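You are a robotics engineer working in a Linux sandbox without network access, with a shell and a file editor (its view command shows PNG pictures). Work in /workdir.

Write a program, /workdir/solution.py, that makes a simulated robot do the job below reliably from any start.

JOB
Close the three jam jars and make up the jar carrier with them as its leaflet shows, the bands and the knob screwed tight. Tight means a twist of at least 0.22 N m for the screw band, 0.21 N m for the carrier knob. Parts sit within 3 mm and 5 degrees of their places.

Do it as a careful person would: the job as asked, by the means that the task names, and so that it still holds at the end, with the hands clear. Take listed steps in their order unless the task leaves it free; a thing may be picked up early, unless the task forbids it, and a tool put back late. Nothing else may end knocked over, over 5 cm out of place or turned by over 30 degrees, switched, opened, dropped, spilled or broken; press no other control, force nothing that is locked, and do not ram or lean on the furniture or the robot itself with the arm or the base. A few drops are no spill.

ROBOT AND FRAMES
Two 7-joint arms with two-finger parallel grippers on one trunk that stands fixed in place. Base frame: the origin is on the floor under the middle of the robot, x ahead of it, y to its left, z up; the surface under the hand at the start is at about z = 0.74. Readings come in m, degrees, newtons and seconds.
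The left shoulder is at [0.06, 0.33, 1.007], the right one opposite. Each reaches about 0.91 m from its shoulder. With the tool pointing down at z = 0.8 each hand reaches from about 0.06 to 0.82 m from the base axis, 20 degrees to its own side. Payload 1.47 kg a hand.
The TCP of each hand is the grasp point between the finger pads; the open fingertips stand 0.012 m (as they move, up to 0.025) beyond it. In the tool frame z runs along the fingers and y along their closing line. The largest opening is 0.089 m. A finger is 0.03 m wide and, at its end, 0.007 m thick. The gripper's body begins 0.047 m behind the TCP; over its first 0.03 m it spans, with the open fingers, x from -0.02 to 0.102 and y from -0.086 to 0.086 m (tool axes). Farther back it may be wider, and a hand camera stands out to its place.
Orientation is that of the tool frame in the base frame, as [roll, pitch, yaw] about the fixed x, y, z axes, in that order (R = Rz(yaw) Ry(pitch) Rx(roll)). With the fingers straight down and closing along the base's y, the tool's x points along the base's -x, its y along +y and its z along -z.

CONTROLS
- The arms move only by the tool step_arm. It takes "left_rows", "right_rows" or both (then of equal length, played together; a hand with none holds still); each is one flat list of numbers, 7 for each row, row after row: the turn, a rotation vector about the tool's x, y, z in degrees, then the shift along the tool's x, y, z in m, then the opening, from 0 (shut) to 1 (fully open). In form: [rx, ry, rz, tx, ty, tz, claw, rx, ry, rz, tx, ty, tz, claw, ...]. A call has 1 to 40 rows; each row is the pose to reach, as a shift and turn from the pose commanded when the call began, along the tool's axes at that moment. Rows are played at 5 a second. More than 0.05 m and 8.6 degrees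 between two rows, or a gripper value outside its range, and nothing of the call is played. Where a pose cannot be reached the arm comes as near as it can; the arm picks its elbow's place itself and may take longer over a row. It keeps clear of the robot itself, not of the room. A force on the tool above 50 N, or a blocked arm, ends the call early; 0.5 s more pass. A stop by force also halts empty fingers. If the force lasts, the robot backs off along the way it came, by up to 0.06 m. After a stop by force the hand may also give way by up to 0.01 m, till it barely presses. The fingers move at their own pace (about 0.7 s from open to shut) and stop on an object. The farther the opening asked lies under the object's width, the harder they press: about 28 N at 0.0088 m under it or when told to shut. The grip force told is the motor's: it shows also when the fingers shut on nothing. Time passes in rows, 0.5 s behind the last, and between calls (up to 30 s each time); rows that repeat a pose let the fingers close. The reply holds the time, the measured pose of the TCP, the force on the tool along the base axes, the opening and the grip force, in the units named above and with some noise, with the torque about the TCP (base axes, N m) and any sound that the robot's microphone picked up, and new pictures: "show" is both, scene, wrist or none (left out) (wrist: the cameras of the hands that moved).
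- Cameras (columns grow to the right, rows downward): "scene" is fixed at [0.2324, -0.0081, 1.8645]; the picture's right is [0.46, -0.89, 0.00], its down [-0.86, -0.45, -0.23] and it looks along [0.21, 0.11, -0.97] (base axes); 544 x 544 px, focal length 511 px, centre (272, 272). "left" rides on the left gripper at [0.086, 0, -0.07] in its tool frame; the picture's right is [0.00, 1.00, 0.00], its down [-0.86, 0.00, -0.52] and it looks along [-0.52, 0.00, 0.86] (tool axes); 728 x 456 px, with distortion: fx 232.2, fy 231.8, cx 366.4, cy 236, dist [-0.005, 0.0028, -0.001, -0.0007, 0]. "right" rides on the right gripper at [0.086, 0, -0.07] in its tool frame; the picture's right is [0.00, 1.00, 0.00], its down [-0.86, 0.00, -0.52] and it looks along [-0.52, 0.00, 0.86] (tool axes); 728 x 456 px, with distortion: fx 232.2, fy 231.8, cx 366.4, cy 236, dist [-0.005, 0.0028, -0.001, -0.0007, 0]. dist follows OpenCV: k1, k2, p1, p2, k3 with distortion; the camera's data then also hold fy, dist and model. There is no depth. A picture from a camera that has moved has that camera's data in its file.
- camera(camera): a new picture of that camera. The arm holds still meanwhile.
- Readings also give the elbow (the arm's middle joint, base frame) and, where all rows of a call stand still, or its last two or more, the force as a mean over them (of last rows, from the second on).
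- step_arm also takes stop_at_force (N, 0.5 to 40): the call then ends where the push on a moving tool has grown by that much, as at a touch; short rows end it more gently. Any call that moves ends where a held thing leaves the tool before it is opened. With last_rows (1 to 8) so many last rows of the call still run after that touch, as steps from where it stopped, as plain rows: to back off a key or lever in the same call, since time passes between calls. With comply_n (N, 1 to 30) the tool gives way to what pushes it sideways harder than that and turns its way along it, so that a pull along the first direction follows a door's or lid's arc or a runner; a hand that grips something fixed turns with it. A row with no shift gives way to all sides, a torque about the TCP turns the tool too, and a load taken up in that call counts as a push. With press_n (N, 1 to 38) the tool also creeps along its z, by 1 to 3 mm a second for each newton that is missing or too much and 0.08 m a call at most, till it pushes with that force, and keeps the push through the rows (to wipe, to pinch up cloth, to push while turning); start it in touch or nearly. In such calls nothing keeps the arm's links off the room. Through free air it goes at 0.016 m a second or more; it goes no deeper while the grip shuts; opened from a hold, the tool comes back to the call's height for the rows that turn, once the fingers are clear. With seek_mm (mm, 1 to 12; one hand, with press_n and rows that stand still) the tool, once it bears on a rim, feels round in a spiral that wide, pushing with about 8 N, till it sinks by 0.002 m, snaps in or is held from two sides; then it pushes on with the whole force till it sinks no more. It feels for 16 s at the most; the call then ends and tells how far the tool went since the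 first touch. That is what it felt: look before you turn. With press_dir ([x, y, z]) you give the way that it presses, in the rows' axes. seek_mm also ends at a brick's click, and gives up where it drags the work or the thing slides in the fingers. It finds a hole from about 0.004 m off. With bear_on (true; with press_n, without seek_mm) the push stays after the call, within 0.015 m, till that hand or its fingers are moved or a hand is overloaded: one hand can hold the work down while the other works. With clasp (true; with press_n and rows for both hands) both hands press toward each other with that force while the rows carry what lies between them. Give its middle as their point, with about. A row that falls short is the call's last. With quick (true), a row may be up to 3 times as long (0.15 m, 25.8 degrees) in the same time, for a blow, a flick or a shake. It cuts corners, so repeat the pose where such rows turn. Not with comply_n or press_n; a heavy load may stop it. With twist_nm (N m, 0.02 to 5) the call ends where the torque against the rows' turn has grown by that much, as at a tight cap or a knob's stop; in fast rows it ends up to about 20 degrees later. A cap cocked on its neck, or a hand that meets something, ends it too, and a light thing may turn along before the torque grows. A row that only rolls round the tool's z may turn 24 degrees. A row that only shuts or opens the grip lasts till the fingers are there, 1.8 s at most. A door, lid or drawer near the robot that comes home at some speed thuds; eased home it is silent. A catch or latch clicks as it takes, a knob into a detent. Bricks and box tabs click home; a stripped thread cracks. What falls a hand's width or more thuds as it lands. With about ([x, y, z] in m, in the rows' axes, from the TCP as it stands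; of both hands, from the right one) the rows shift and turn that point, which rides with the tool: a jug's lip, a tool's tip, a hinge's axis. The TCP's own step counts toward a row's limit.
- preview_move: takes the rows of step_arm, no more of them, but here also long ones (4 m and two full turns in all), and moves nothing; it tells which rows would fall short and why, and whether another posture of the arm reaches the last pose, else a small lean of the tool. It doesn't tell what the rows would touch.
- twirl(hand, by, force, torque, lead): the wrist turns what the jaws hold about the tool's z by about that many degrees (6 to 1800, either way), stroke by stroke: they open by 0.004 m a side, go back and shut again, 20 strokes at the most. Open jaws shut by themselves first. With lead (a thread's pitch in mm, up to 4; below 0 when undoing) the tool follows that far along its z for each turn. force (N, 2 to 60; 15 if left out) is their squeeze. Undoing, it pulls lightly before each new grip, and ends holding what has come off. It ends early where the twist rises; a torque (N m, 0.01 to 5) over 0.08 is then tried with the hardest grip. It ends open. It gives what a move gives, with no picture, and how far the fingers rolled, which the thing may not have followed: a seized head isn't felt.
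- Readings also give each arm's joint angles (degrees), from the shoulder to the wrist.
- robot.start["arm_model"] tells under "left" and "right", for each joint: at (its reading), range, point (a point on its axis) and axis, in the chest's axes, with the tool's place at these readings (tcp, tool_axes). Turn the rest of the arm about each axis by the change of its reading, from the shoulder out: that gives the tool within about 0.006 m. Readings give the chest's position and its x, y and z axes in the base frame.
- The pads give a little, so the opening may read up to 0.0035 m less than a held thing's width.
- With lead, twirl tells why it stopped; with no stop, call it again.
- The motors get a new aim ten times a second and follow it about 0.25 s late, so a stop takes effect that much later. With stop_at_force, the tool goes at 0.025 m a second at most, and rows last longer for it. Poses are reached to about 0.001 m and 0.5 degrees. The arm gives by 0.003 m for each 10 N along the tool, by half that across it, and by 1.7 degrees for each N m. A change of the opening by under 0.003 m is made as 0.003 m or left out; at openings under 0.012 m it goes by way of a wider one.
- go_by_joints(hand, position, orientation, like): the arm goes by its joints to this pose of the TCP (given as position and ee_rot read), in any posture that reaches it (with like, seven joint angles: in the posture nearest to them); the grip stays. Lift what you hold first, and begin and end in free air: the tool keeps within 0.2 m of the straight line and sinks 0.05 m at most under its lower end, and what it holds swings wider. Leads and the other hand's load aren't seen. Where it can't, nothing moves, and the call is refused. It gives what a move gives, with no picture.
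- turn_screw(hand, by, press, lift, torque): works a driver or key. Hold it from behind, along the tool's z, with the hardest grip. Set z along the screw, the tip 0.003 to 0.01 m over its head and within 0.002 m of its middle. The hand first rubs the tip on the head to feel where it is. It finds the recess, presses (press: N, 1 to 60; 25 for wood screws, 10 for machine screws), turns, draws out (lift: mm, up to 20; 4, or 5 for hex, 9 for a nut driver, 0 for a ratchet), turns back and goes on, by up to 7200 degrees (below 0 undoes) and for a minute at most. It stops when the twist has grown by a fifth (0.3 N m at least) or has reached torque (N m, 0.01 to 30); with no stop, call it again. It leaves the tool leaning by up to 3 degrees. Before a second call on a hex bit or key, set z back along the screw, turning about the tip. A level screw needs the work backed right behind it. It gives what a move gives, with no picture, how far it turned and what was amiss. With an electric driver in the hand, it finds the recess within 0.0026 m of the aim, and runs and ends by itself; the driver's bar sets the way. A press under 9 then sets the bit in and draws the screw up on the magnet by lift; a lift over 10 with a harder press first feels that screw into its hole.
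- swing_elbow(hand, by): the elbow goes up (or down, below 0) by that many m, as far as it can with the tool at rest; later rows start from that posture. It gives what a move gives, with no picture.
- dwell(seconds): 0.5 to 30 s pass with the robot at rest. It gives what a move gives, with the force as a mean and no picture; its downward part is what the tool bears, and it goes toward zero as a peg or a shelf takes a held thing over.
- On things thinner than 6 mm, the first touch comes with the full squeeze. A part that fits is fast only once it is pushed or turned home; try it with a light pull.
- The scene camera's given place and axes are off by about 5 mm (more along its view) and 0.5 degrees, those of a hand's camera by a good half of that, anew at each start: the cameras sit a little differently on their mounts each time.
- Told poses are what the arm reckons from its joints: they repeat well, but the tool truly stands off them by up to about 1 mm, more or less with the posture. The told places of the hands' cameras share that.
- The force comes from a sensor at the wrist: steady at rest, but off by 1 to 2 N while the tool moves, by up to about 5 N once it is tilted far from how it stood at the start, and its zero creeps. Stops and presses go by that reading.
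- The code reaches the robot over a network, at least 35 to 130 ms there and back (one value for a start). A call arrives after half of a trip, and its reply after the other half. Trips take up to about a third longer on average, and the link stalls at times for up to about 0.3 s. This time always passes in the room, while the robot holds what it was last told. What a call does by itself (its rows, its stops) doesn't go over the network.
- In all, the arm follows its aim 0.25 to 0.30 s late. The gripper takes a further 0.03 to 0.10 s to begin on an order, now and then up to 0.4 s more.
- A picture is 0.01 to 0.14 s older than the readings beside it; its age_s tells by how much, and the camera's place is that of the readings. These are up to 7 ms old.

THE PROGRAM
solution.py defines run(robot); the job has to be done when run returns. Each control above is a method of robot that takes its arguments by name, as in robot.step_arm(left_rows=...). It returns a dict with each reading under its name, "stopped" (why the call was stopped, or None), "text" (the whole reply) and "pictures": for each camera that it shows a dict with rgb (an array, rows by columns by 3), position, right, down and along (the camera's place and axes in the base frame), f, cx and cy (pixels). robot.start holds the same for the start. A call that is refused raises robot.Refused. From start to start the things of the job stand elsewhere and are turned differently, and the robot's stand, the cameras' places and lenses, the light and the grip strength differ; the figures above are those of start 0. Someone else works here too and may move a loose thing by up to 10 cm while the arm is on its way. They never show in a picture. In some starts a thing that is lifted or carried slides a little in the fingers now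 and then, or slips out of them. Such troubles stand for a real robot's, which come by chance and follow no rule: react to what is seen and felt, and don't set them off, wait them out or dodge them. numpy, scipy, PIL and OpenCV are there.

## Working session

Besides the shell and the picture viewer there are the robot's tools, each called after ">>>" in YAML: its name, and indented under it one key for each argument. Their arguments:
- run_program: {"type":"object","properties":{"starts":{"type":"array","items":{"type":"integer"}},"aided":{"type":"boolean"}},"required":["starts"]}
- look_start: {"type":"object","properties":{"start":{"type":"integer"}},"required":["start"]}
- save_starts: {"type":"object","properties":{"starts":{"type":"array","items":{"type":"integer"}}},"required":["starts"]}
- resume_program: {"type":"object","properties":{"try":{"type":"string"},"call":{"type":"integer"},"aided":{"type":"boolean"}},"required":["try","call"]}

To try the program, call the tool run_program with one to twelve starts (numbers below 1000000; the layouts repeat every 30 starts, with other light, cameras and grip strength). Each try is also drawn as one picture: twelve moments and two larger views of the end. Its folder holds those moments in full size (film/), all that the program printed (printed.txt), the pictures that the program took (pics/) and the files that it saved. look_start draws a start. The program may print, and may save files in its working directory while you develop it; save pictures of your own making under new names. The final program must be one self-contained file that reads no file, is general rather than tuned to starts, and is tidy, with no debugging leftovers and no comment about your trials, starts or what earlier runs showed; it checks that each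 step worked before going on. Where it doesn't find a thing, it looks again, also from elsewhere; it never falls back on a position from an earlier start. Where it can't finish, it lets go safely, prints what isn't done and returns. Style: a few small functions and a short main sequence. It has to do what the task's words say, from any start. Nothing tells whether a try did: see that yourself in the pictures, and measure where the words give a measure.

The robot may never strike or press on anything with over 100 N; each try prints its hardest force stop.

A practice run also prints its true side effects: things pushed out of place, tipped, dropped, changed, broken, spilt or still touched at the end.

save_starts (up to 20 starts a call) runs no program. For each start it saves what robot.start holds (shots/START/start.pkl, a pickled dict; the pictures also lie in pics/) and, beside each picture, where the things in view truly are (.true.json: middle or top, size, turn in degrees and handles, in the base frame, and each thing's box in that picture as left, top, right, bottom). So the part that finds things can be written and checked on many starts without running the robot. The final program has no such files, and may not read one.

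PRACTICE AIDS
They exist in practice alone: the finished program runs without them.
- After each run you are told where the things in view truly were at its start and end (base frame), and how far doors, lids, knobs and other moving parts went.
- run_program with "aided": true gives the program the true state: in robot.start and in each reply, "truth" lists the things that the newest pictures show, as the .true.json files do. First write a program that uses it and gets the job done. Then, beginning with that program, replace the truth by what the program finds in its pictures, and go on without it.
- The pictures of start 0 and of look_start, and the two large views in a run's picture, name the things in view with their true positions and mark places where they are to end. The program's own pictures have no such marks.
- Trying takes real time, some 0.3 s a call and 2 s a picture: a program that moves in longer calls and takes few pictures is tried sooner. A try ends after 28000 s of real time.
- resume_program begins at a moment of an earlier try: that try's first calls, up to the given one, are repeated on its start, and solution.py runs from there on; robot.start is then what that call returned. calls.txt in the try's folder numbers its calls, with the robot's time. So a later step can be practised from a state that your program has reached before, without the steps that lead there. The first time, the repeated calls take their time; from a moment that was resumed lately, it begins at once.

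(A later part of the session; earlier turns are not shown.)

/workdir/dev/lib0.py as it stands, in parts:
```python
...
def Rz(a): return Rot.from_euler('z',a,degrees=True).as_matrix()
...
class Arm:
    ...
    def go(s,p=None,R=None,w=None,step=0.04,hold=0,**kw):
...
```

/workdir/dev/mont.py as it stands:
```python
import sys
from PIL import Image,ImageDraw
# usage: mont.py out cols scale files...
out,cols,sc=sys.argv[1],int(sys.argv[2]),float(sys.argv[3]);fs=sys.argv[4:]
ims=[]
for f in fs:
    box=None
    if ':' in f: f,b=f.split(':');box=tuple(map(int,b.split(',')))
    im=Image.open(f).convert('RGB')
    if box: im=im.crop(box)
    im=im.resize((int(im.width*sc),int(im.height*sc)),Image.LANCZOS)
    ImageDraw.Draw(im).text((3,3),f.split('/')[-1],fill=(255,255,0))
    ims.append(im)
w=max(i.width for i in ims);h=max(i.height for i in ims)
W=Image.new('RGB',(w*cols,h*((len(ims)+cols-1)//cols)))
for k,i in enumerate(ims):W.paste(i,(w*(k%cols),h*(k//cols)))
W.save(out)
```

```bash
cd /workdir && cut -c1-230 runs/013*/printed.txt | sed 's/go \[[^]]*\] ->//' ; ls runs/013*/pics | grep png
```

```text
263.6 r  [0.5328, 0.0368, 0.8229] [-179.6, 0.4, -110.0] F [0.2, 0.5, 0.2] T [-0.08, 0.03, 0.0] w 0.0663 0.1 q7 136.6  
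264.8 r  [0.533, 0.0355, 0.8858] [179.7, -0.2, -110.5] F [0.3, 0.3, 0.0] T [-0.02, 0.03, 0.01] w 0.0663 0.1 q7 138.6  
267.4 r  [0.532, 0.0363, 0.8856] [179.3, -0.1, -60.6] F [0.1, 0.1, 0.0] T [-0.01, 0.01, 0.01] w 0.0663 0.0 q7 92.3  
268.6 r  [0.5317, 0.0368, 0.8494] [179.9, -0.1, -59.8] F [0.3, 0.6, 0.0] T [-0.07, 0.04, 0.0] w 0.0663 0.2 q7 91.1  
269.8 r  [0.532, 0.0368, 0.8484] [179.9, 0.4, -59.8] F [0.3, 0.4, 0.2] T [-0.04, 0.03, 0.01] w 0.0663 0.1 q7 90.7  
271.4 r  [0.532, 0.0367, 0.8487] [180.0, 0.4, -59.8] F [0.1, 0.5, 0.3] T [-0.08, 0.03, 0.01] w 0.0568 27.8 q7 90.7  
273.4 r  [0.5323, 0.037, 0.8794] [180.0, 0.4, -59.8] F [0.1, 0.3, -2.6] T [-0.03, 0.0, 0.0] w 0.0568 28.1 q7 91.3  
275.3 r  [0.532, 0.0358, 1.0794] [179.9, 0.4, -59.9] F [0.4, 0.2, -3.1] T [-0.01, 0.04, 0.02] w 0.0568 27.7 q7 93.5  
280.4 r  [0.5005, -0.0007, 1.0794] [-179.7, -0.3, 89.7] F [0.1, 0.3, -2.8] T [-0.04, 0.02, 0.01] w 0.0568 27.7 q7 -53.3  
   T  jar [0.5, 0.001, 1.021] 10.0 1 ;  lid [0.5, 0.0, 1.063] -66.0 1 ; band [0.5, 0.0, 1.058] -66.0 1
284.7 l jgo [  0  15   0 126  99  83  38] [0.7, 12.9, -8.0, 127.4, 85.6, 96.1, 39.5] -> [0.4998, 0.1296, 1.0102] [30.1, 90.0, -60.0] F [-0.3, -0.3, 0.6] T [0.11, -0.01, 0.05] w 0.0756 0.0 q7 39.5  
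285.9 l  [0.5, 0.1296, 1.0103] [-137.6, 90.0, 132.3] F [-0.3, -0.5, 0.6] T [0.11, -0.01, 0.05] w 0.0883 0.1 q7 39.4  
292.1 l  [0.4995, -0.0002, 1.01] [40.3, 89.9, -49.8] F [-0.2, -0.3, 0.4] T [0.07, -0.01, 0.03] w 0.0883 0.1 q7 39.5  
294.0 l  [0.5, -0.0, 1.01] [41.4, 89.9, -48.7] F [0.0, -0.4, 0.4] T [0.09, -0.02, 0.04] w 0.0568 28.0 q7 39.5  
   T  jar [0.5, 0.001, 1.021] 10.0 1 ;  lid [0.5, 0.0, 1.063] -66.0 1 ; band [0.5, 0.0, 1.058] -66.0 1
Traceback (most recent call last):
  File "solution.py", line 81, in run
    R.log(r,'held');robot.camera(camera='scene')
    ~~~~~^^^^^^^^^^
  File "solution.py", line 24, in log
    print(f"{r['time_s']:.1f}",h[0],what,'->',r[h+'_position'],r[h+'_ee_rot'],'F',r[h+'_contact_force'],'T',r[h+'_wrist_torque'],'w',r[h+'_width'],r[h+'_gripper_force'],'q7',r[h+'_joint angles'][6],r['stopped'] or '',extra(r))
             ~^^^^^^^^^^
KeyError: 'time_s'
221_right.png
228_right.png
230_right.png
234_right.png
237_left.png
239_left.png
241_left.png
242_right.png
```

```bash
cd /workdir && tail -n 3 runs/013*/calls.txt && cat dev/lib0.py > solution.py && cat >> solution.py <<'E'
N=('glass-top jar','screw band','glass disc lid','sealing ring')
def near(r,x=0.5,y=0):
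    print('   T',' ; '.join(f"{t['name'][-4:]} {t['centre']} {t['yaw']} {t['tilt']}" for t in r['truth'] if t['name'] in N and np.hypot(t['centre'][0]-x,t['centre'][1]-y)<0.02 and t['centre'][2]>0.77))
def run(robot):
    R=Arm(robot,'right');L=Arm(robot,'left');R.grip=0;L.grip=0
    robot.camera(camera='scene')
    for k in range(30):
        r=R.go(R=Rz(-4)@R.R,hold=3);print('     L',r['left_wrist_torque'])
        if k%3==2: near(robot.camera(camera='right'))
        if abs(r['right_wrist_torque'][2])>0.9:break
    R.go(w=0.07,hold=3);near(robot.camera(camera='right'))
    R.go(w=0,hold=3)
    for k in range(10):
        r=R.go(R=Rz(2)@R.R,hold=3)
        if k%3==2: near(robot.camera(camera='right'))
E
python3 dev/mont.py t.png 2 1 runs/013_start0/pics/2{34_right,37_left,41_left,42_right}.png
```

```text
201 294.0 s step_arm
202 294.1 s camera
203 294.2 s camera
```

View /workdir/t.png

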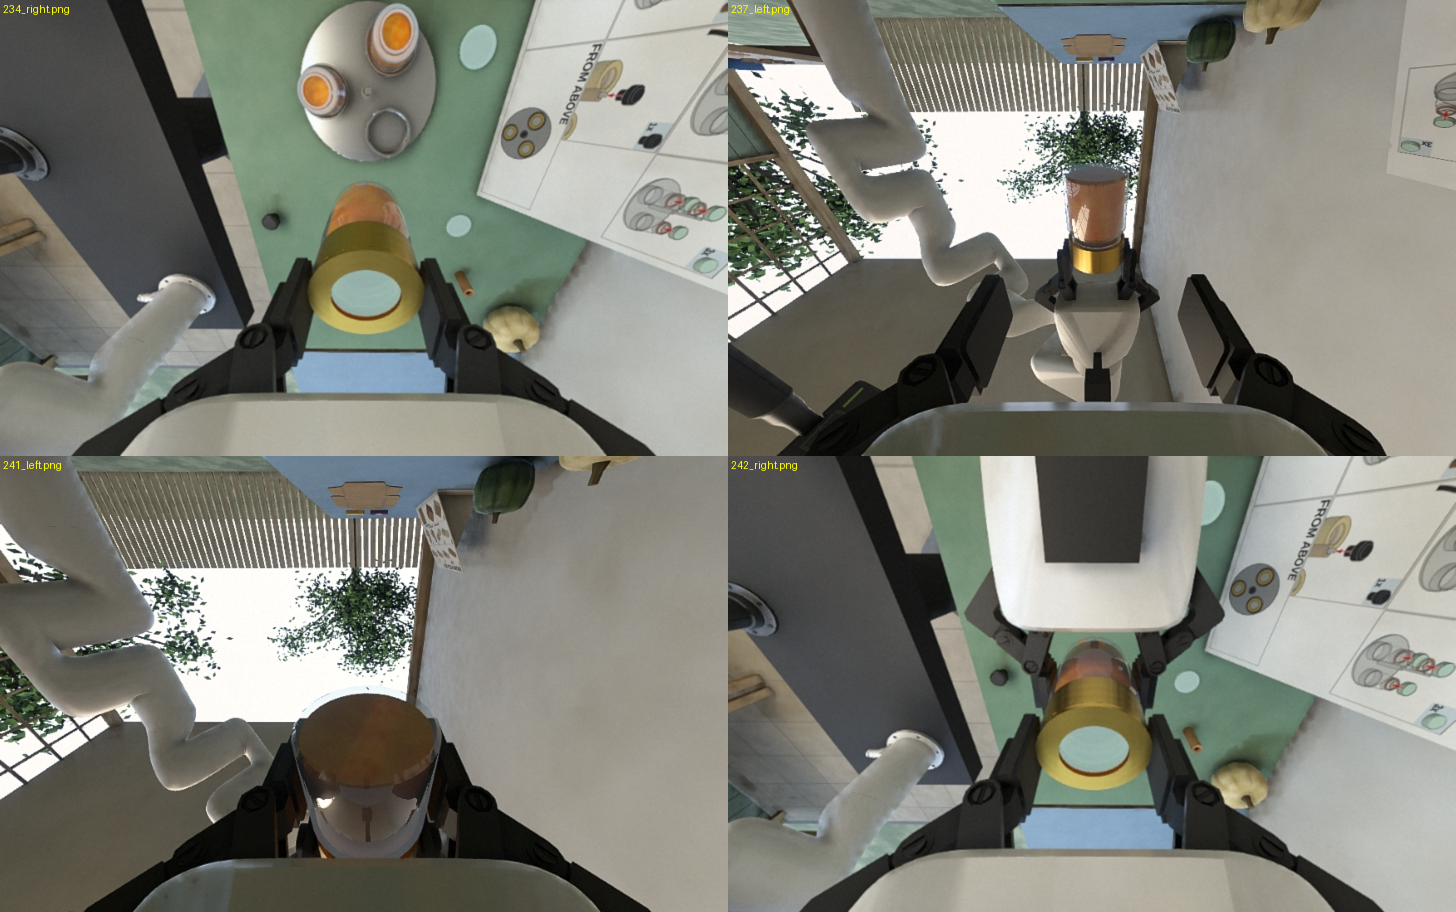

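>>> resume_program:
  try: "013_start0"
  call: 203
  aided: true

```text
start 0: the program ran to its end; ended at 354 s after 57 calls; force stops 0; side effects: jc jar1 is still touched; jc band1 is still touched; picture: runs/014_start0/film.png
truly, at the start (base frame, m): jar carrier middle [0.5, 0.09, 0.813], turned -90.0 degrees; glass-top jar middle [0.508, 0.4, 0.782], turned -78.0 degrees; sealing ring middle [0.486, -0.15, 0.756], turned -74.0 degrees; glass disc lid middle [0.65, 0.142, 0.746], turned 21.0 degrees; glass-top jar middle [0.523, 0.245, 0.782], turned 69.0 degrees; sealing ring middle [0.508, -0.229, 0.756], turned -74.0 degrees; glass disc lid middle [0.335, 0.083, 0.746], turned 23.0 degrees; glass-top jar middle [0.352, 0.518, 0.782], turned 145.0 degrees; sealing ring middle [0.53, -0.308, 0.756], turned -74.0 degrees; glass disc lid middle [0.68, -0.134, 0.746], turned 153.0 degrees; wooden sleeve middle [0.711, -0.265, 0.77], turned 14.0 degrees; screw band middle [0.63, 0.279, 0.753], turned -92.0 degrees; screw band middle [0.339, 0.17, 0.753], turned -157.0 degrees; screw band middle [0.405, 0.266, 0.753], turned -57.0 degrees; carrier knob middle [0.315, -0.12, 0.755], turned -16.0 degrees; ribbed drying board middle [0.508, -0.229, 0.747], turned -74.0 degrees
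truly, at the end (base frame, m): jar carrier middle [0.5, 0.09, 0.813], turned -90.0 degrees; glass-top jar middle [0.531, 0.144, 0.79], turned -78.0 degrees; sealing ring middle [0.484, -0.151, 0.756], turned -76.0 degrees; glass disc lid middle [0.65, 0.142, 0.746], turned 21.0 degrees; glass-top jar middle [0.499, 0.0, 1.02], turned 11.0 degrees; glass disc lid middle [0.499, 0.0, 1.062], turned -66.0 degrees; glass-top jar middle [0.439, 0.09, 0.79], turned 145.0 degrees; sealing ring middle [0.529, -0.308, 0.756], turned -74.0 degrees; glass disc lid middle [0.68, -0.134, 0.746], turned 153.0 degrees; wooden sleeve middle [0.711, -0.265, 0.77], turned 14.0 degrees; screw band middle [0.63, 0.279, 0.753], turned -92.0 degrees; screw band middle [0.499, 0.0, 1.058], turned -68.0 degrees; screw band middle [0.405, 0.266, 0.753], turned -57.0 degrees; carrier knob middle [0.315, -0.12, 0.755], turned -16.0 degrees; ribbed drying board middle [0.507, -0.229, 0.747], turned -74.0 degrees; jar carrier leaflet middle [0.807, 0.134, 0.873], turned -93.0 degrees
  jar [0.499, 0.001, 1.02] 9.0 0 ;  lid [0.499, 0.001, 1.062] -71.0 0 ; band [0.499, 0.001, 1.058] -78.0 0
338.3 r go [ 5.0040e-01 -9.0000e-04  1.0794e+00] -> [0.5001, -0.0007, 1.0796] [-179.7, -0.7, -30.1] F [0.2, 0.5, -0.2] T [-0.06, 0.02, 0.0] w 0.0699 0.0 q7 65.6  
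   T  jar [0.499, 0.001, 1.02] 10.0 0 ;  lid [0.499, 0.001, 1.062] -70.0 0 ; band [0.5, 0.001, 1.058] -77.0 0
340.2 r go [ 5.0040e-01 -9.0000e-04  1.0794e+00] -> [0.5005, -0.0002, 1.08] [-179.6, -0.8, -30.0] F [0.6, 1.5, 0.7] T [-0.27, 0.08, -0.02] w 0.0568 27.6 q7 65.6  
341.5 r go [ 5.0040e-01 -9.0000e-04  1.0794e+00] -> [0.5004, -0.0006, 1.08] [-179.5, -0.8, -28.7] F [1.5, 2.1, -0.1] T [-0.08, 0.02, -0.44] w 0.0568 27.6 q7 64.2  
342.9 r go [ 5.0040e-01 -9.0000e-04  1.0794e+00] -> [0.5006, -0.0004, 1.08] [-179.6, -0.7, -26.7] F [2.0, 1.5, 0.9] T [0.03, 0.01, -0.35] w 0.0568 27.6 q7 62.2  
344.3 r go [ 5.0040e-01 -9.0000e-04  1.0794e+00] -> [0.5007, -0.0002, 1.0801] [-179.6, -0.6, -24.6] F [1.0, 1.5, 0.7] T [-0.02, 0.06, -0.22] w 0.0564 27.1 q7 60.1  
   T  jar [0.499, 0.0, 1.02] 10.0 0 ;  lid [0.499, 0.0, 1.062] -69.0 0 ; band [0.5, 0.0, 1.058] -76.0 0
345.8 r go [ 5.0040e-01 -9.0000e-04  1.0794e+00] -> [0.5005, -0.0003, 1.0802] [-179.6, -0.6, -22.5] F [1.2, 2.1, 0.2] T [-0.18, 0.07, -0.23] w 0.0564 25.9 q7 58.0  
347.2 r go [ 5.0040e-01 -9.0000e-04  1.0794e+00] -> [0.5005, -0.0001, 1.0802] [-179.6, -0.6, -20.7] F [0.0, 2.0, 0.3] T [-0.23, 0.17, -0.31] w 0.056 25.6 q7 56.3  
348.6 r go [ 5.0040e-01 -9.0000e-04  1.0794e+00] -> [0.5004, -0.0005, 1.0802] [-179.5, -0.5, -19.3] F [1.2, 2.3, -0.2] T [-0.02, -0.02, -0.62] w 0.056 25.8 q7 54.8  
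   T  jar [0.499, 0.0, 1.02] 11.0 0 ;  lid [0.499, 0.0, 1.062] -68.0 0 ; band [0.499, 0.0, 1.058] -75.0 0
350.1 r go [ 5.0040e-01 -9.0000e-04  1.0794e+00] -> [0.501, -0.0005, 1.0802] [-179.4, -0.5, -17.3] F [1.5, 1.4, 0.1] T [-0.08, 0.08, -0.65] w 0.056 25.5 q7 52.8  
351.4 r go [ 5.0040e-01 -9.0000e-04  1.0794e+00] -> [0.5009, -0.0005, 1.0802] [-179.4, -0.5, -15.6] F [1.4, 1.5, -0.2] T [0.06, 0.03, -0.78] w 0.056 26.2 q7 51.0  
352.8 r go [ 5.0040e-01 -9.0000e-04  1.0794e+00] -> [0.5007, -0.0008, 1.0802] [-179.5, -0.4, -12.7] F [2.1, 1.5, -0.1] T [0.37, 0.0, -0.48] w 0.056 26.0 q7 48.2  
   T  jar [0.499, 0.0, 1.02] 11.0 1 ;  lid [0.499, -0.001, 1.062] -66.0 1 ; band [0.499, 0.0, 1.058] -70.0 1
354.3 r go [ 5.0040e-01 -9.0000e-04  1.0794e+00] -> [0.5007, -0.0005, 1.0799] [-179.5, -0.5, -10.5] F [1.2, 1.4, 2.2] T [0.2, 0.22, -0.24] w 0.056 25.7 q7 46.1
```

```bash
cd /workdir && cut -c1-230 runs/014*/printed.txt | sed 's/go \[[^]]*\] -> \[[^]]*\]//' | tr '\n' '@' | sed 's/ *@     L/ L/g' | tr '@' '\n'
```

```text
295.6 r  [-179.7, -0.4, 86.0] F [-0.6, -0.1, -2.8] T [-0.05, 0.18, 0.3] w 0.0568 27.4 q7 -49.7 L [0.07, -0.05, -0.26]
297.0 r  [-179.9, -0.3, 82.2] F [0.1, -0.2, -2.6] T [-0.04, 0.03, 0.42] w 0.0568 26.8 q7 -45.8 L [0.05, 0.02, -0.38]
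298.4 r  [-179.7, -0.3, 77.8] F [-0.9, 0.6, -2.3] T [0.01, 0.18, 0.21] w 0.0564 26.4 q7 -41.4 L [0.06, -0.08, -0.13]
   T  jar [0.5, 0.001, 1.021] 10.0 1 ;  lid [0.5, 0.0, 1.063] -67.0 1 ; band [0.5, 0.0, 1.058] -71.0 1
299.9 r  [179.9, -0.1, 74.4] F [-1.0, -0.1, -2.7] T [-0.06, -0.05, 0.44] w 0.056 24.8 q7 -37.8 L [0.04, 0.16, -0.4]
301.3 r  [-179.9, -0.2, 71.0] F [-1.4, -0.3, -2.4] T [-0.11, 0.04, 0.84] w 0.056 25.7 q7 -34.6 L [0.19, 0.03, -0.81]
302.6 r  [-179.7, -0.2, 66.8] F [-1.3, 1.1, -2.4] T [0.04, 0.21, 0.74] w 0.0564 27.0 q7 -30.5 L [0.06, -0.05, -0.69]
   T  jar [0.499, 0.001, 1.02] 9.0 1 ;  lid [0.499, 0.0, 1.062] -69.0 1 ; band [0.5, 0.0, 1.058] -76.0 1
304.1 r  [-179.7, -0.3, 62.4] F [-2.4, 1.2, -2.5] T [-0.17, -0.04, 0.56] w 0.0568 27.7 q7 -26.2 L [0.19, 0.24, -0.52]
305.5 r  [-179.9, -0.3, 58.4] F [-2.5, 1.2, -2.1] T [0.03, 0.15, 0.48] w 0.0568 28.1 q7 -22.1 L [0.1, 0.06, -0.45]
306.9 r  [-179.8, -0.6, 54.0] F [-2.9, 1.1, -2.0] T [-0.01, 0.09, 0.38] w 0.0568 26.7 q7 -17.9 L [0.1, 0.16, -0.32]
   T  jar [0.5, 0.001, 1.02] 9.0 1 ;  lid [0.5, 0.001, 1.062] -68.0 1 ; band [0.501, 0.001, 1.058] -75.0 1
308.4 r  [-179.7, -0.5, 50.0] F [-2.5, 2.1, -1.4] T [-0.24, -0.12, 0.11] w 0.056 25.5 q7 -13.9 L [0.37, 0.37, -0.04]
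309.8 r  [-179.7, -0.4, 46.8] F [-2.3, 1.2, -0.2] T [0.19, 0.15, 0.69] w 0.056 25.1 q7 -10.8 L [-0.09, -0.05, -0.67]
311.2 r  [-179.9, -0.7, 42.8] F [-2.4, 1.5, -0.3] T [-0.06, 0.06, 0.74] w 0.0564 27.6 q7 -6.7 L [0.15, 0.16, -0.71]
   T  jar [0.5, 0.001, 1.02] 8.0 1 ;  lid [0.5, 0.0, 1.062] -70.0 1 ; band [0.5, 0.001, 1.058] -77.0 1
312.7 r  [-179.8, -0.7, 38.7] F [-2.2, 1.7, -0.4] T [-0.01, 0.06, 0.56] w 0.0568 28.2 q7 -2.7 L [0.21, 0.17, -0.51]
314.1 r  [-179.8, -0.7, 34.4] F [-2.3, 2.5, -0.4] T [-0.01, 0.11, 0.48] w 0.0568 28.3 q7 1.5 L [0.21, 0.14, -0.43]
315.4 r  [-179.6, -0.7, 30.3] F [-2.2, 2.3, -0.2] T [-0.11, -0.02, 0.34] w 0.0568 27.1 q7 5.6 L [0.29, 0.19, -0.32]
   T  jar [0.5, 0.0, 1.021] 9.0 1 ;  lid [0.5, 0.0, 1.062] -69.0 1 ; band [0.5, 0.0, 1.058] -76.0 1
316.9 r  [-179.7, -0.7, 25.9] F [-2.1, 2.8, -0.6] T [-0.33, -0.21, 0.13] w 0.056 25.6 q7 10.0 L [0.49, 0.37, -0.11]
318.3 r  [-179.6, -0.8, 23.0] F [-1.3, 2.7, -0.6] T [-0.12, -0.1, 0.72] w 0.056 25.9 q7 12.8 L [0.33, 0.2, -0.69]
319.7 r  [-179.7, -0.8, 18.7] F [-1.1, 2.4, 0.0] T [0.07, 0.11, 0.67] w 0.0568 27.0 q7 17.2 L [0.07, 0.04, -0.64]
   T  jar [0.5, 0.0, 1.02] 8.0 1 ;  lid [0.499, 0.0, 1.062] -70.0 1 ; band [0.5, 0.0, 1.058] -77.0 1
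321.1 r  [-179.6, -0.8, 14.6] F [-1.4, 3.6, -0.2] T [-0.26, 0.0, 0.51] w 0.0568 27.6 q7 21.2 L [0.41, 0.15, -0.49]
322.5 r  [-179.6, -0.8, 10.1] F [-1.4, 2.9, -0.4] T [-0.01, 0.02, 0.43] w 0.0568 27.8 q7 25.7 L [0.2, 0.04, -0.39]
323.9 r  [-179.5, -0.8, 5.9] F [-1.3, 3.2, -0.1] T [0.13, 0.05, 0.23] w 0.0564 27.5 q7 29.7 L [0.14, 0.03, -0.19]
   T  jar [0.5, 0.0, 1.021] 9.0 1 ;  lid [0.499, -0.001, 1.063] -69.0 1 ; band [0.5, 0.0, 1.058] -77.0 1
325.4 r  [-179.5, -0.8, 2.1] F [-0.4, 3.5, -0.4] T [-0.39, -0.16, 0.33] w 0.056 26.0 q7 33.6 L [0.6, 0.19, -0.34]
326.8 r  [-179.7, -0.5, -1.1] F [-0.9, 2.1, 0.5] T [0.06, 0.01, 0.75] w 0.0564 25.5 q7 36.8 L [0.1, 0.06, -0.73]
328.1 r  [-179.6, -0.5, -5.1] F [-0.1, 2.4, 0.0] T [0.01, -0.01, 0.66] w 0.0568 27.2 q7 40.8 L [0.06, 0.02, -0.59]
   T  jar [0.499, 0.0, 1.02] 9.0 0 ;  lid [0.499, 0.0, 1.062] -70.0 1 ; band [0.499, 0.0, 1.058] -78.0 1
329.6 r  [-179.6, -0.5, -9.5] F [-0.6, 2.7, 0.2] T [-0.26, 0.08, 0.44] w 0.0568 27.8 q7 45.1 L [0.49, 0.01, -0.4]
331.0 r  [-179.7, -0.5, -13.8] F [0.2, 1.7, -0.1] T [0.04, 0.02, 0.41] w 0.0568 27.6 q7 49.4 L [0.03, 0.01, -0.38]
332.4 r  [-179.7, -0.5, -18.2] F [0.0, 1.7, 0.4] T [-0.15, 0.01, 0.19] w 0.0564 26.6 q7 53.7 L [0.21, -0.03, -0.19]
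   T  jar [0.499, 0.0, 1.02] 9.0 0 ;  lid [0.499, 0.0, 1.062] -70.0 0 ; band [0.5, 0.0, 1.058] -77.0 0
333.9 r  [-179.8, -0.6, -21.5] F [1.3, 1.3, -0.4] T [-0.25, -0.02, 0.59] w 0.056 26.2 q7 57.0 L [0.31, -0.07, -0.53]
335.2 r  [-179.9, -0.5, -24.9] F [-0.5, 1.4, -0.1] T [-0.09, 0.12, 0.74] w 0.0564 26.6 q7 60.4 L [0.19, -0.02, -0.69]
336.6 r  [-179.7, -0.7, -29.6] F [1.5, 0.5, 0.8] T [-0.14, 0.04, 0.55] w 0.0568 27.6 q7 65.1 L [0.17, -0.07, -0.52]
   T  jar [0.499, 0.001, 1.02] 9.0 0 ;  lid [0.499, 0.001, 1.062] -71.0 0 ; band [0.499, 0.001, 1.058] -78.0 0
338.3 r  [-179.7, -0.7, -30.1] F [0.2, 0.5, -0.2] T [-0.06, 0.02, 0.0] w 0.0699 0.0 q7 65.6  
   T  jar [0.499, 0.001, 1.02] 10.0 0 ;  lid [0.499, 0.001, 1.062] -70.0 0 ; band [0.5, 0.001, 1.058] -77.0 0
340.2 r  [-179.6, -0.8, -30.0] F [0.6, 1.5, 0.7] T [-0.27, 0.08, -0.02] w 0.0568 27.6 q7 65.6  
341.5 r  [-179.5, -0.8, -28.7] F [1.5, 2.1, -0.1] T [-0.08, 0.02, -0.44] w 0.0568 27.6 q7 64.2  
342.9 r  [-179.6, -0.7, -26.7] F [2.0, 1.5, 0.9] T [0.03, 0.01, -0.35] w 0.0568 27.6 q7 62.2  
344.3 r  [-179.6, -0.6, -24.6] F [1.0, 1.5, 0.7] T [-0.02, 0.06, -0.22] w 0.0564 27.1 q7 60.1  
   T  jar [0.499, 0.0, 1.02] 10.0 0 ;  lid [0.499, 0.0, 1.062] -69.0 0 ; band [0.5, 0.0, 1.058] -76.0 0
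345.8 r  [-179.6, -0.6, -22.5] F [1.2, 2.1, 0.2] T [-0.18, 0.07, -0.23] w 0.0564 25.9 q7 58.0  
347.2 r  [-179.6, -0.6, -20.7] F [0.0, 2.0, 0.3] T [-0.23, 0.17, -0.31] w 0.056 25.6 q7 56.3  
348.6 r  [-179.5, -0.5, -19.3] F [1.2, 2.3, -0.2] T [-0.02, -0.02, -0.62] w 0.056 25.8 q7 54.8  
   T  jar [0.499, 0.0, 1.02] 11.0 0 ;  lid [0.499, 0.0, 1.062] -68.0 0 ; band [0.499, 0.0, 1.058] -75.0 0
350.1 r  [-179.4, -0.5, -17.3] F [1.5, 1.4, 0.1] T [-0.08, 0.08, -0.65] w 0.056 25.5 q7 52.8  
351.4 r  [-179.4, -0.5, -15.6] F [1.4, 1.5, -0.2] T [0.06, 0.03, -0.78] w 0.056 26.2 q7 51.0  
352.8 r  [-179.5, -0.4, -12.7] F [2.1, 1.5, -0.1] T [0.37, 0.0, -0.48] w 0.056 26.0 q7 48.2  
   T  jar [0.499, 0.0, 1.02] 11.0 1 ;  lid [0.499, -0.001, 1.062] -66.0 1 ; band [0.499, 0.0, 1.058] -70.0 1
354.3 r  [-179.5, -0.5, -10.5] F [1.2, 1.4, 2.2] T [0.2, 0.22, -0.24] w 0.056 25.7 q7 46.1  
```

```bash
mkdir -p /workdir/src && cd /workdir && cat > src/a_head.py <<'E'
"""Closes three jam jars and makes up the jar carrier, in the order of its leaflet."""
from dataclasses import dataclass
from itertools import product

import cv2
import numpy as np
from scipy.optimize import least_squares
from scipy.spatial.transform import Rotation

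UP = np.array([0.0, 0.0, 1.0])
TABLE = 0.74
POST_TOP = TABLE + 0.147
POCKET_CIRCLE = 0.062
FULL_OPENING = 0.0887
WALL_GRIP = 0.0191


@dataclass(frozen=True)
class Kind:
    radius: float
    height: float
    grip: float      # height of the TCP over the foot
    opening: float   # of the fingers on their way down to it
    width: float     # as the shut fingers read it
    entry: float     # height of the foot over the table where it first can meet its seat
    seat: float      # height of the foot over the table once it is put on


KINDS = {
    'jar': Kind(0.029, 0.084, 0.060, 0.072, 0.0577, 0.026, 0.008),
    'ring': Kind(0.0245, 0.004, 0.025, 0.022, 0.0108, 0.092, 0.092),
    'lid': Kind(0.0245, 0.012, 0.0245, 0.062, 0.0483, 0.092, 0.086),
    'band': Kind(0.0285, 0.027, 0.035, 0.070, 0.0565, 0.098, 0.080),
    'sleeve': Kind(0.011, 0.060, 0.060, 0.036, 0.0213, 0.147, 0.075),
    'knob': Kind(0.016, 0.030, 0.038, 0.046, 0.0312, 0.147, 0.145),
}


@dataclass(eq=False)
class Thing:
    kind: str
    foot: np.ndarray
    yaw: float = 0.0


class Trouble(Exception):
    """A step did not work; the text tells why."""


def heading(angle):
    return np.array([np.cos(np.radians(angle)), np.sin(np.radians(angle)), 0.0])


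def azimuth(vector):
    return np.degrees(np.arctan2(vector[1], vector[0]))


def wrap(angle):
    return (angle + 180) % 360 - 180


def turned(rotvec):
    return Rotation.from_rotvec(rotvec, degrees=True).as_matrix()


def level(point, z):
    return np.array([point[0], point[1], z])


def apart(a, b):
    return np.hypot(a[0] - b[0], a[1] - b[1])


E
cat > src/b_hand.py <<'E'
def tool_frame(turn, tilt=0.0):
    """Fingers down, the camera on the side `turn`, the fingers swung that way by `tilt`."""
    return turned(UP * turn) @ turned([0, -tilt, 0]) @ np.diag([1.0, -1.0, -1.0])


class Hand:
    def __init__(self, robot, side):
        self.robot, self.side = robot, side
        self.sign = 1 if side == 'left' else -1
        self.shoulder = np.array([0.06, 0.33 * self.sign, 1.007])
        self.mount = np.zeros(6)
        self.opening = FULL_OPENING
        self.parked = False
        self.read(robot.start)

    def read(self, reply):
        self.position = np.array(reply[self.side + '_position'])
        self.frame = Rotation.from_euler('xyz', reply[self.side + '_ee_rot'], degrees=True).as_matrix()
        self.force = np.array(reply[self.side + '_contact_force'])
        self.twist = reply[self.side + '_wrist_torque'][2]
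        self.width = reply[self.side + '_width']
        return reply.get('stopped')

    def play(self, rows, **options):
        """Plays rows of (turn, shift, opening) and tells why they were stopped, if they were."""
        self.parked = False
        self.opening = rows[-1][2]
        flat = [float(v) for turn, shift, opening in rows for v in (*turn, *shift, min(opening / FULL_OPENING, 1))]
        return self.read(self.robot.step_arm(**{self.side + '_rows': flat}, **options))

    def grip(self, opening):
        self.play([(np.zeros(3), np.zeros(3), opening)] * 3)

    def wrist_angle(self, position, turn):
        return wrap(turn - azimuth(position - self.shoulder))

    def reaches(self, position, frame):
        wrist = position - 0.247 * frame[:, 2] - self.shoulder
        outward = wrist - (wrist @ frame[:, 2]) * frame[:, 2]
        return 0.2 < np.linalg.norm(wrist - 0.076 * outward / np.linalg.norm(outward)) < 0.642

    def leaning(self, position, frame):
        """The frame, leant outward just as far as it takes to reach the position."""
        axis = heading(azimuth(position - self.shoulder) - 90)
        frames = (turned(axis * lean) @ frame for lean in range(45))
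        return next((f for f in frames if self.reaches(position, f)), frame)

    def posture(self, position, frame):
        """A pose as numbers that can be blended: position, lean, and turn on the wrist's own scale."""
        normal = np.cross(-UP, frame[:, 2])
        lean = normal / np.sinc(np.arccos(np.clip(-frame[2, 2], -1, 1)) / np.pi) * 180 / np.pi
        turn = azimuth(turned(-lean) @ frame[:, 0])
        return np.r_[position, lean, azimuth(position - self.shoulder) + self.wrist_angle(position, turn)]

    def move(self, position, frame=None, **options):
        """Goes straight to a pose with the fingers roughly down, never through the wrist's end stop."""
        frame = self.leaning(position, self.frame if frame is None else frame)
        while True:
            start = self.posture(self.position, self.frame)
            way = self.posture(position, frame) - start
            count = int(max(np.linalg.norm(way[:3]) / 0.04, (np.linalg.norm(way[3:6]) + abs(way[6])) / 8)) + 1
            rows = []
            for share in np.minimum(np.arange(1, count + 3) / count, 1)[:40]:
                at = start + way * share
                turn = Rotation.from_matrix(self.frame.T @ turned(at[3:6]) @ tool_frame(at[6]))
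                rows.append((turn.as_rotvec(degrees=True), self.frame.T @ (at[:3] - self.position), self.opening))
            stopped = self.play(rows, **options)
            if stopped or count <= 40:
                return stopped

    def settle(self, position, frame):
        """Moves, and works off what the arm misses the pose by."""
        for _ in range(4):
            self.move(position, frame)
            if np.linalg.norm(self.position - position) < 0.0005:
                return

    def slide(self, shift, **options):
        """Shifts the tool from where it is told to be, whichever way it points."""
        count = int(np.linalg.norm(shift) / 0.04) + 1
        shares = np.minimum(np.arange(1, count + 3) / count, 1)
        return self.play([(np.zeros(3), self.frame.T @ shift * s, self.opening) for s in shares], **options)

    def travel(self, position, frame, height):
        """Goes up to a free height, across, and down to the position."""
        if self.position[2] < height - 0.005:
            self.move(level(self.position, height))
        self.move(level(position, max(height, position[2])), frame)
        if position[2] < height - 0.005:
            return self.move(position, frame, stop_at_force=10)

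    def swing_to(self, position, frame, joints):
        angles = Rotation.from_matrix(frame).as_euler('xyz', degrees=True)
        self.parked = False
        self.read(self.robot.go_by_joints(hand=self.side, position=[float(v) for v in position],
                                          orientation=[float(v) for v in angles], like=joints))

    def park(self):
        if not self.parked:
            if self.position[2] < TABLE + 0.25:
                self.move(level(self.position, TABLE + 0.26))
            self.swing_to([0.28, 0.58 * self.sign, TABLE + 0.31], tool_frame(0), [-49, -20, 0, 125, 0, 75, -49])
            self.parked = True

    def stroke(self, angle, step, press, **options):
        """Shuts the fingers, bears down a little and turns clockwise by the angle."""
        down = UP * press
        rolls = np.linspace(0, angle, int(np.ceil(angle / step)) + 1)
        self.grip(0)
        return self.play([(UP * roll, down, 0) for roll in (*rolls, angle, angle)], **options)


E
cat > src/d_plan.py <<'E'
def box(xs, ys, zs):
    axes = (np.linspace(a, b, int((b - a) / 0.008) + 2) for a, b in (xs, ys))
    return np.array(list(product(*axes, zs)))


def gripper_points(opening):
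    """Points on the underside of the gripper, in the tool's frame."""
    half = opening / 2
    tip = np.interp(opening, [0.022, 0.049, 0.07, FULL_OPENING], [0.025, 0.023, 0.018, 0.012])
    finger = np.r_[box((-0.015, 0.015), (half, half + 0.008), [tip]),
                   box((-0.015, 0.015), (half, half + 0.014), [tip - 0.025]),
                   box((-0.015, 0.015), (half, half + 0.028), [-0.022]),
                   box((-0.018, 0.018), (half, half + 0.045), [-0.036]),
                   box((-0.02, 0.02), (0, half), [-0.047]),
                   box((0.02, 0.102), (0, 0.025), [-0.047]),
                   box((-0.042, 0.042), (0, 0.045), [-0.08, -0.14])]
    return np.r_[finger, finger * [1, -1, 1]]


def pockets(carrier):
    return [carrier.foot + POCKET_CIRCLE * heading(carrier.yaw + 120 * k) for k in range(3)]


def columns(thing):
    """The upright cylinders (x, y, radius, top) that hold a thing."""
    x, y, z = thing.foot
    if thing.kind == 'carrier':
        return [(x, y, 0.1, z + 0.008), (x, y, 0.008, z + 0.075), (x, y, 0.004, POST_TOP)] + \
               [(*p[:2], 0.034, z + 0.026) for p in pockets(thing)]
    if thing.kind == 'board':
        return [(*(thing.foot + s * heading(thing.yaw))[:2], 0.036, z + 0.014) for s in np.linspace(-0.1, 0.1, 7)]
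    return [(x, y, KINDS[thing.kind].radius, z + KINDS[thing.kind].height)]


def room(points, things):
    """How far each point is from the nearest thing, which it has to pass over or beside."""
    leaflets = [t for t in things if t.kind == 'leaflet']
    x, y, radius, top = np.array([c for t in things if t not in leaflets for c in columns(t)]).T
    beside = np.hypot(points[:, :1] - x, points[:, 1:2] - y) - radius
    free = np.maximum(beside, points[:, 2:] - top).min(axis=1)
    for leaflet in leaflets:
        back, side, up = ((points - leaflet.foot) @ turned(UP * leaflet.yaw)).T
        face = np.maximum(-back, 0.59 * up - 0.81 * back)
        free = np.minimum(free, np.max([face, abs(side) - 0.21, up - 0.265], axis=0))
    return free


def hold_offset(kind, tilt):
    """Where the foot of a part lies in the frame of the tool that has taken it with this tilt."""
    height = KINDS[kind].grip + 0.011 * np.sin(np.radians(tilt))
    return tool_frame(0, tilt).T @ [0, WALL_GRIP * (kind == 'ring'), -height]


def fit_of_turns(hand, kind, foot, tilt, turns, things):
    """For each turn of the hand at a part: the room that the gripper has, or -1 out of reach."""
    points, rooms = gripper_points(KINDS[kind].opening), []
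    for turn in turns:
        frame = tool_frame(turn, tilt)
        position = foot - frame @ hold_offset(kind, tilt)
        can = abs(hand.wrist_angle(position, turn)) < 160 and hand.reaches(position + 0.02 * UP, frame)
        rooms.append(room(position + points @ frame.T, things).min() if can else -1)
    return np.array(rooms)


def best_turn(hand, kind, foot, tilt, things, turns=np.arange(-180, 180, 10)):
    """The turn of the hand that suits a part at this place best, and its cost."""
    rooms = fit_of_turns(hand, kind, foot, tilt, turns, things)
    costs = np.maximum(0.02 - rooms, 0) * 100 + abs(hand.wrist_angle(foot, turns)) / 400
    costs[rooms < 0.002] = np.inf
    return turns[costs.argmin()], costs.min()


def longest_stroke(hand, kind, foot, things, most):
    """The turn at which the longest free clockwise stroke at a part begins, and its length."""
    turns = azimuth(foot - hand.shoulder) + np.arange(155, -156, -5)
    free = fit_of_turns(hand, kind, foot, 0, turns, things) > 0.004
    runs = np.split(np.arange(len(turns)), np.flatnonzero(np.diff(free)) + 1)
    run = max(runs, key=lambda r: len(r) * free[r[0]])
    length = min(5 * (len(run) - 1), most) * free[run[0]]
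    return turns[run].mean() + length / 2, length


E
cat > src/e_job.py <<'E'
@dataclass
class Plan:
    cost: float
    hand: Hand
    part: Thing
    tilt: float
    take_turn: float
    put_turn: float


class Job:
    def __init__(self, robot):
        self.robot = robot
        self.hands = [Hand(robot, 'left'), Hand(robot, 'right')]
        self.carrier = None
        self.loose = []
        self.fixtures = []
        self.stacks = [[], [], [], []]

    def things(self, without=()):
        every = [self.carrier, *self.fixtures, *self.loose, *sum(self.stacks, [])]
        return [t for t in every if t not in without]

    def other(self, hand):
        return self.hands[hand is self.hands[0]]

    def seat(self, kind, place):
        stack = self.stacks[place]
        at = stack[-1].foot if stack else [*pockets(self.carrier), self.carrier.foot][place]
        return level(at, TABLE + KINDS[kind].seat)

    def plan(self, kind, goal, below, parts, upright):
        plans = []
        for hand, tilt in product(self.hands, [0] if upright else [0, 10, 20, 30, 40]):
            put_turn, put_cost = best_turn(hand, kind, goal, tilt, self.things(below))
            for part in parts if put_cost < np.inf else []:
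                take_turn, take_cost = self.take_turn(hand, part, tilt)
                cost = put_cost + take_cost + tilt / 20 + apart(part.foot, hand.shoulder) + apart(goal, hand.shoulder)
                plans.append(Plan(cost, hand, part, tilt, take_turn, put_turn))
        return min((p for p in plans if p.cost < np.inf), key=lambda p: p.cost, default=None)

    def take_turn(self, hand, part, tilt):
        boards = [t for t in self.fixtures if t.kind == 'board']
        if part.kind == 'ring' and part.foot[2] > TABLE + 0.007:
            return best_turn(hand, 'ring', part.foot, tilt, self.things([part, *boards]),
                             boards[0].yaw + np.array([-90, 90]))
        return best_turn(hand, part.kind, part.foot, tilt, self.things([part]))

    def free_spot(self):
        spots = np.array(list(product(np.arange(0.33, 0.65, 0.01), np.arange(-0.25, 0.25, 0.01), [TABLE])))
        spots = spots[[all(apart(s, h.shoulder) < 0.68 for h in self.hands) for s in spots]]
        return spots[room(spots, self.things()).argmax()]

    def take(self, plan):
        hand, part, kind = plan.hand, plan.part, KINDS[plan.part.kind]
        frame, offset = tool_frame(plan.take_turn, plan.tilt), hold_offset(part.kind, plan.tilt)
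        self.other(hand).park()
        hand.opening = kind.opening
        hand.travel(level(part.foot - frame @ offset, part.foot[2] + kind.height + 0.10), frame, TABLE + 0.21)
        expected = part.foot
        part.foot = self.locate(hand, part)
        if apart(part.foot, expected) > 0.015:
            raise Trouble(f'the {part.kind} has been moved')
        position = part.foot - frame @ offset
        hand.settle(level(position, part.foot[2] + kind.height + 0.04), frame)
        touch = part.kind == 'ring'
        hand.move(position - 0.002 * touch * UP, frame, stop_at_force=3 if touch else 6)
        if hand.position[2] > position[2] + 0.003:
            raise Trouble(f'the fingers met something over the {part.kind}')
        if touch:
            hand.slide(UP * (0.0004 + max(hand.force[2], 0) * 0.0003))
        hand.grip(0)
        if abs(hand.width - kind.width) > 0.003:
            raise Trouble(f'the fingers missed the {part.kind}')
        self.loose.remove(part)
        return hand.frame.T @ (part.foot - hand.position) * [1, 0, 1] + offset * [0, 1, 0]

    def put(self, hand, part, offset, tilt, turn, place, spot=None):
        kind = KINDS[part.kind]
        goal = self.seat(part.kind, place) if spot is None else spot
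        frame = tool_frame(turn, tilt)
        height = POST_TOP + 0.02 + np.linalg.norm(offset)
        hand.travel(level(goal - frame @ offset - 0.035 * heading(turn), height), frame, height)
        if spot is None:
            self.locate_seat(hand, place)
            goal = self.seat(part.kind, place)
        offset, axis = self.locate_held(hand, part.kind, offset, tool_frame(0, tilt).T @ UP)
        frame = Rotation.align_vectors([UP], [frame @ axis])[0].as_matrix() @ frame
        position = goal - frame @ offset
        entry = (kind.entry - kind.seat) * (spot is None)
        hand.move(level(position, height), frame)
        hand.settle(position + (entry + 0.006) * UP, frame)
        hand.move(position - 0.005 * UP, frame, stop_at_force=2 if part.kind == 'ring' else 4)
        print('   short by', round(hand.position[2] - position[2], 4))
        part.foot = goal

    def let_go(self, hand, kind):
        hand.grip(0.017 if kind == 'ring' else KINDS[kind].width + 0.01)

    def fit(self, kind, place):
        for _ in range(4):
            parts = [t for t in self.loose if t.kind == kind]
            upright = kind in ('ring', 'band', 'knob')
            plan, spot = self.plan(kind, self.seat(kind, place), self.stacks[place], parts, upright), None
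            if plan is None:
                spot = self.free_spot()
                plan = self.plan(kind, spot, [], parts, kind == 'ring')
            if plan is None:
                raise Trouble(f'no hand can take a {kind}')
            print('PLAN', kind, place, plan.hand.side, plan.part.foot.round(3), plan.tilt, plan.take_turn, plan.put_turn, spot)
            try:
                offset = self.take(plan)
                self.put(plan.hand, plan.part, offset, plan.tilt, plan.put_turn, place, spot)
            except Trouble as trouble:
                print('TROUBLE', trouble)
                plan.hand.grip(KINDS[kind].opening)
                self.survey()
                continue
            self.let_go(plan.hand, kind)
            (self.stacks[place] if spot is None else self.loose).append(plan.part)
            plan.hand.move(level(plan.hand.position, plan.part.foot[2] + KINDS[kind].height + 0.075))
            plan.part.foot = self.locate(plan.hand, plan.part)
            if spot is None:
                return plan.hand
        raise Trouble(f'the {kind} would not go on')

    def screw(self, hand, kind, position, turn, length, strokes, step, press, **options):
        for _ in range(strokes):
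            hand.settle(position, tool_frame(turn))
            stopped = hand.stroke(length, step, press, **options)
            if stopped:
                return True
            self.let_go(hand, kind)
        return False

    def tighten(self, hand, twist):
        for _ in range(12):
            hand.play([(np.zeros(3), np.zeros(3), 0)] * 2)
            if hand.twist >= twist:
                return
            hand.play([(UP * 1.5, np.zeros(3), 0)] * 2)
        raise Trouble('not tight')

    def close_jar(self, hand, place):
        band = self.stacks[place][-1]
        position = level(band.foot, TABLE + 0.111)
        turn, length = longest_stroke(hand, 'band', position - KINDS['band'].grip * UP, self.things(self.stacks[place]), 120)
        print('STROKE', turn, length)
        hand.move(level(position, hand.position[2]), tool_frame(turn))
        self.screw(hand, 'band', position, turn, length, int(np.ceil(800 / length)), 24, 0.0025)
        turn -= length / 2
        hand.move(position + 0.07 * UP, tool_frame(turn))
        band.foot = self.locate(hand, Thing('band', level(band.foot, TABLE + 0.074)))
        position = level(band.foot, TABLE + 0.107)
        hand.settle(position, tool_frame(turn))
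        hand.grip(0)
        holder = self.other(hand)
        station = np.array([0.5, 0.0, TABLE + 0.36])
        sideways = np.c_[-UP, [holder.sign, 0, 0], [0, -holder.sign, 0]]
        holder.grip(FULL_OPENING)
        holder.swing_to(station + [0, 0.2 * holder.sign, -0.03], turned([holder.sign * 0.5, 0, 0]) @ sideways, [-10, 15, 0, 126, 85, 96, 38])
        hand.travel(station, tool_frame(-45 * hand.sign + 45), TABLE + 0.27)
        offset, axis = self.locate_held(hand, 'band', UP * (position[2] - band.foot[2]), -UP)
        body = hand.position + hand.frame @ (offset - 0.036 * axis)
        holder.slide(body + [0, 0.1 * holder.sign, 0] - holder.position)
        holder.slide(body - holder.position, stop_at_force=8)
        holder.grip(0)
        hand.stroke(90, 3, 0, twist_nm=0.25)
        self.tighten(hand, 0.35)
        self.let_go(hand, 'band')
        hand.grip(0)
        holder.grip(FULL_OPENING)
        holder.slide(np.array([0, 0.2 * holder.sign, 0.04]))
        holder.park()
        frame = tool_frame(turn)
        pocket = level(pockets(self.carrier)[place], TABLE + 0.008)
        hand.travel(level(pocket - 0.035 * heading(turn), TABLE + 0.27), frame, TABLE + 0.27)
        stack, self.stacks[place] = self.stacks[place], []
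        self.locate_seat(hand, place)
        pocket = self.seat('jar', place)
        self.stacks[place] = stack
        offset, axis = self.locate_held(hand, 'band', offset, axis)
        frame = Rotation.align_vectors([UP], [frame @ axis])[0].as_matrix() @ frame
        position = pocket - frame @ (offset - 0.066 * axis)
        hand.move(level(position, TABLE + 0.27), frame)
        hand.settle(position + 0.024 * UP, frame)
        hand.move(position - 0.005 * UP, frame, stop_at_force=4)
        print('   short by', round(hand.position[2] - position[2], 4))
        self.let_go(hand, 'band')
        hand.move(position + 0.07 * UP)
        band.foot = self.locate(hand, band)

    def screw_knob(self, hand):
        knob = self.stacks[3][-1]
        position = level(knob.foot, TABLE + 0.176)
        turn, length = longest_stroke(hand, 'knob', position - KINDS['knob'].grip * UP, self.things(self.stacks[3]), 280)
        print('STROKE', turn, length)
        hand.move(level(position, hand.position[2]), tool_frame(turn))
        if not self.screw(hand, 'knob', position, turn, length, 16, 8, 0.0018, twist_nm=0.15):
            raise Trouble('the knob does not get tight')
        self.tighten(hand, 0.3)
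        self.let_go(hand, 'knob')
        hand.move(position + 0.05 * UP)
        knob.foot = self.locate(hand, Thing('knob', level(knob.foot, TABLE + 0.135)))


def run(robot):
    job = Job(robot)
    job.survey()
    job.calibrate()
    for kind in ('jar', 'ring', 'lid', 'band'):
        supply = np.mean([t.foot for t in job.loose if t.kind == kind], axis=0)
        for place in sorted(range(3), key=lambda k: -apart(job.seat(kind, k), supply)):
            hand = job.fit(kind, place)
            if kind == 'band':
                job.close_jar(hand, place)
    job.fit('sleeve', 3)
    job.screw_knob(job.fit('knob', 3))
    for hand in job.hands:
        hand.park()
E
cat > src/z_aided.py <<'E'


# ---------------- development only ----------------
import pickle
NAMES={'glass-top jar':'jar','sealing ring':'ring','glass disc lid':'lid','screw band':'band','wooden sleeve':'sleeve','carrier knob':'knob','jar carrier':'carrier','ribbed drying board':'board','jar carrier leaflet':'leaflet'}
DATA=[]
_read=Hand.read
def read(self,r):
    s=_read(self,r)
    ex=' | '.join(l for l in r['text'].split('\n') if not l.startswith(('left_','right_','chest','time_s')) and 'joints allow' not in l and not l.startswith('truth'))[:150] if r['time_s']>0 else ''
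    import inspect
    st=[f.function for f in inspect.stack()[1:6] if f.function not in('play','run','_run_code','_run_module_code')][:3]
    q=r[self.side+'_joint angles']
    print(f"{r['time_s']:.1f}",self.side[0],'<'.join(st),self.position.round(4).tolist(),r[self.side+'_ee_rot'],'F',self.force.tolist(),'T',self.twist,'w',self.width,'q',round(q[2]),round(q[6]),ex)
    return s
Hand.read=read
def shot(job,hand,tag,**info):
    cam=hand if isinstance(hand,str) else hand.side
    r=job.robot.camera(camera=cam);pic=dict(r['pictures'][cam])
    T=[]
    for t in r['truth']:
        k=NAMES.get(t['name'])
        if k:
            T.append(dict(kind=k,foot=np.array([*t['centre'][:2],t['foot_top_z'][0]]),centre=np.array(t['centre']),yaw=t['yaw'],tilt=t['tilt']))
    pic['rgb']=cv2.imencode('.png',np.ascontiguousarray(pic['rgb']))[1]
    d=dict(pic=pic,truth=T,tag=tag,cam=cam,**info)
    if cam!='scene': d.update(position=hand.position,frame=hand.frame,width=hand.width)
    pickle.dump(d,open('d%03d.pkl'%len(DATA),'wb'));DATA.append(0)
    return T
def survey(self):
    T=[]
    for hand in self.hands:
        self.other(hand).park()
        hand.opening=FULL_OPENING
        hand.travel(np.array([0.56,0.24*hand.sign,TABLE+0.36]),tool_frame(0,25),TABLE+0.25)
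        T+=shot(self,hand,'survey')
    hand.park()
    T+=shot(self,'scene','survey')
    U={}
    for t in T:U[t['kind'],tuple(t['foot'][:2].round(2))]=t
    self.loose=[];self.fixtures=[]
    for t in U.values():
        if t['kind']=='carrier': self.carrier=Thing('carrier',level(t['foot'],TABLE),t['yaw']+30)
        elif t['kind']=='board': self.fixtures.append(Thing('board',t['foot'],t['yaw']))
        elif t['kind']=='leaflet': self.fixtures.append(Thing('leaflet',t['foot']-0.0965*heading(t['yaw']+90),t['yaw']+90))
    for t in U.values():
        if t['kind'] in KINDS and apart(t['foot'],self.carrier.foot)>0.1: self.loose.append(Thing(t['kind'],t['foot']))
Job.survey=survey
def calibrate(self):
    for hand in self.hands:
        self.other(hand).park()
        out=azimuth(self.carrier.foot-hand.shoulder)
        for turn,h in((-135,0.20),(-45,0.28),(45,0.20),(135,0.28)):
            hand.travel(level(self.carrier.foot-0.06*heading(out+turn)-0.05*heading(out),TABLE+h),tool_frame(out+turn),TABLE+0.2)
            shot(self,hand,'calib')
Job.calibrate=calibrate
def nearest(T,kind,p):
    c=[t for t in T if t['kind']==kind]
    return min(c,key=lambda t:np.linalg.norm(t['foot']-p)) if c else None
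def locate(self,hand,part):
    t=nearest(shot(self,hand,'locate',kind=part.kind,guess=part.foot),part.kind,part.foot)
    print('   TRUE',part.kind,t and (t['foot'],t['tilt']),'expected',part.foot.round(4))
    if t is None: return part.foot
    return t['foot']
Job.locate=locate
def locate_seat(self,hand,place):
    stack=self.stacks[place]
    T=shot(self,hand,'seat',kind=stack[-1].kind if stack else 'carrier',guess=self.seat('jar',place),place=place)
    self.lastT=T
    c=nearest(T,'carrier',self.carrier.foot)
    if apart(c['foot'],self.carrier.foot)>0.002: print('   CARRIER MOVED',c)
    shift=level(c['foot'],TABLE)-self.carrier.foot
    self.carrier=Thing('carrier',level(c['foot'],TABLE),c['yaw']+30)
    if stack:
        t=nearest(T,stack[0].kind,stack[0].foot+shift)
        stack[-1].foot=level(t['foot'],stack[-1].foot[2])
Job.locate_seat=locate_seat
def locate_held(self,hand,kind,offset,axis):
    T=shot(self,hand,'held',kind=kind,offset=offset,axis=axis)
    t=nearest(T,kind,hand.position+hand.frame@offset)
    if t:
        true=hand.frame.T@(t['centre']-hand.position)-axis*KINDS[kind].height/2
        print('   HELD',kind,true.round(4),'tilt',t['tilt'],'expected',offset.round(4),'SLID' if np.linalg.norm(true-offset)>0.0025 else '')
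    return offset,axis
Job.locate_held=locate_held
E
cat src/a_head.py src/b_hand.py src/d_plan.py src/e_job.py src/z_aided.py > solution.py && python3 -c "import solution"
```

```text
(no output)
```

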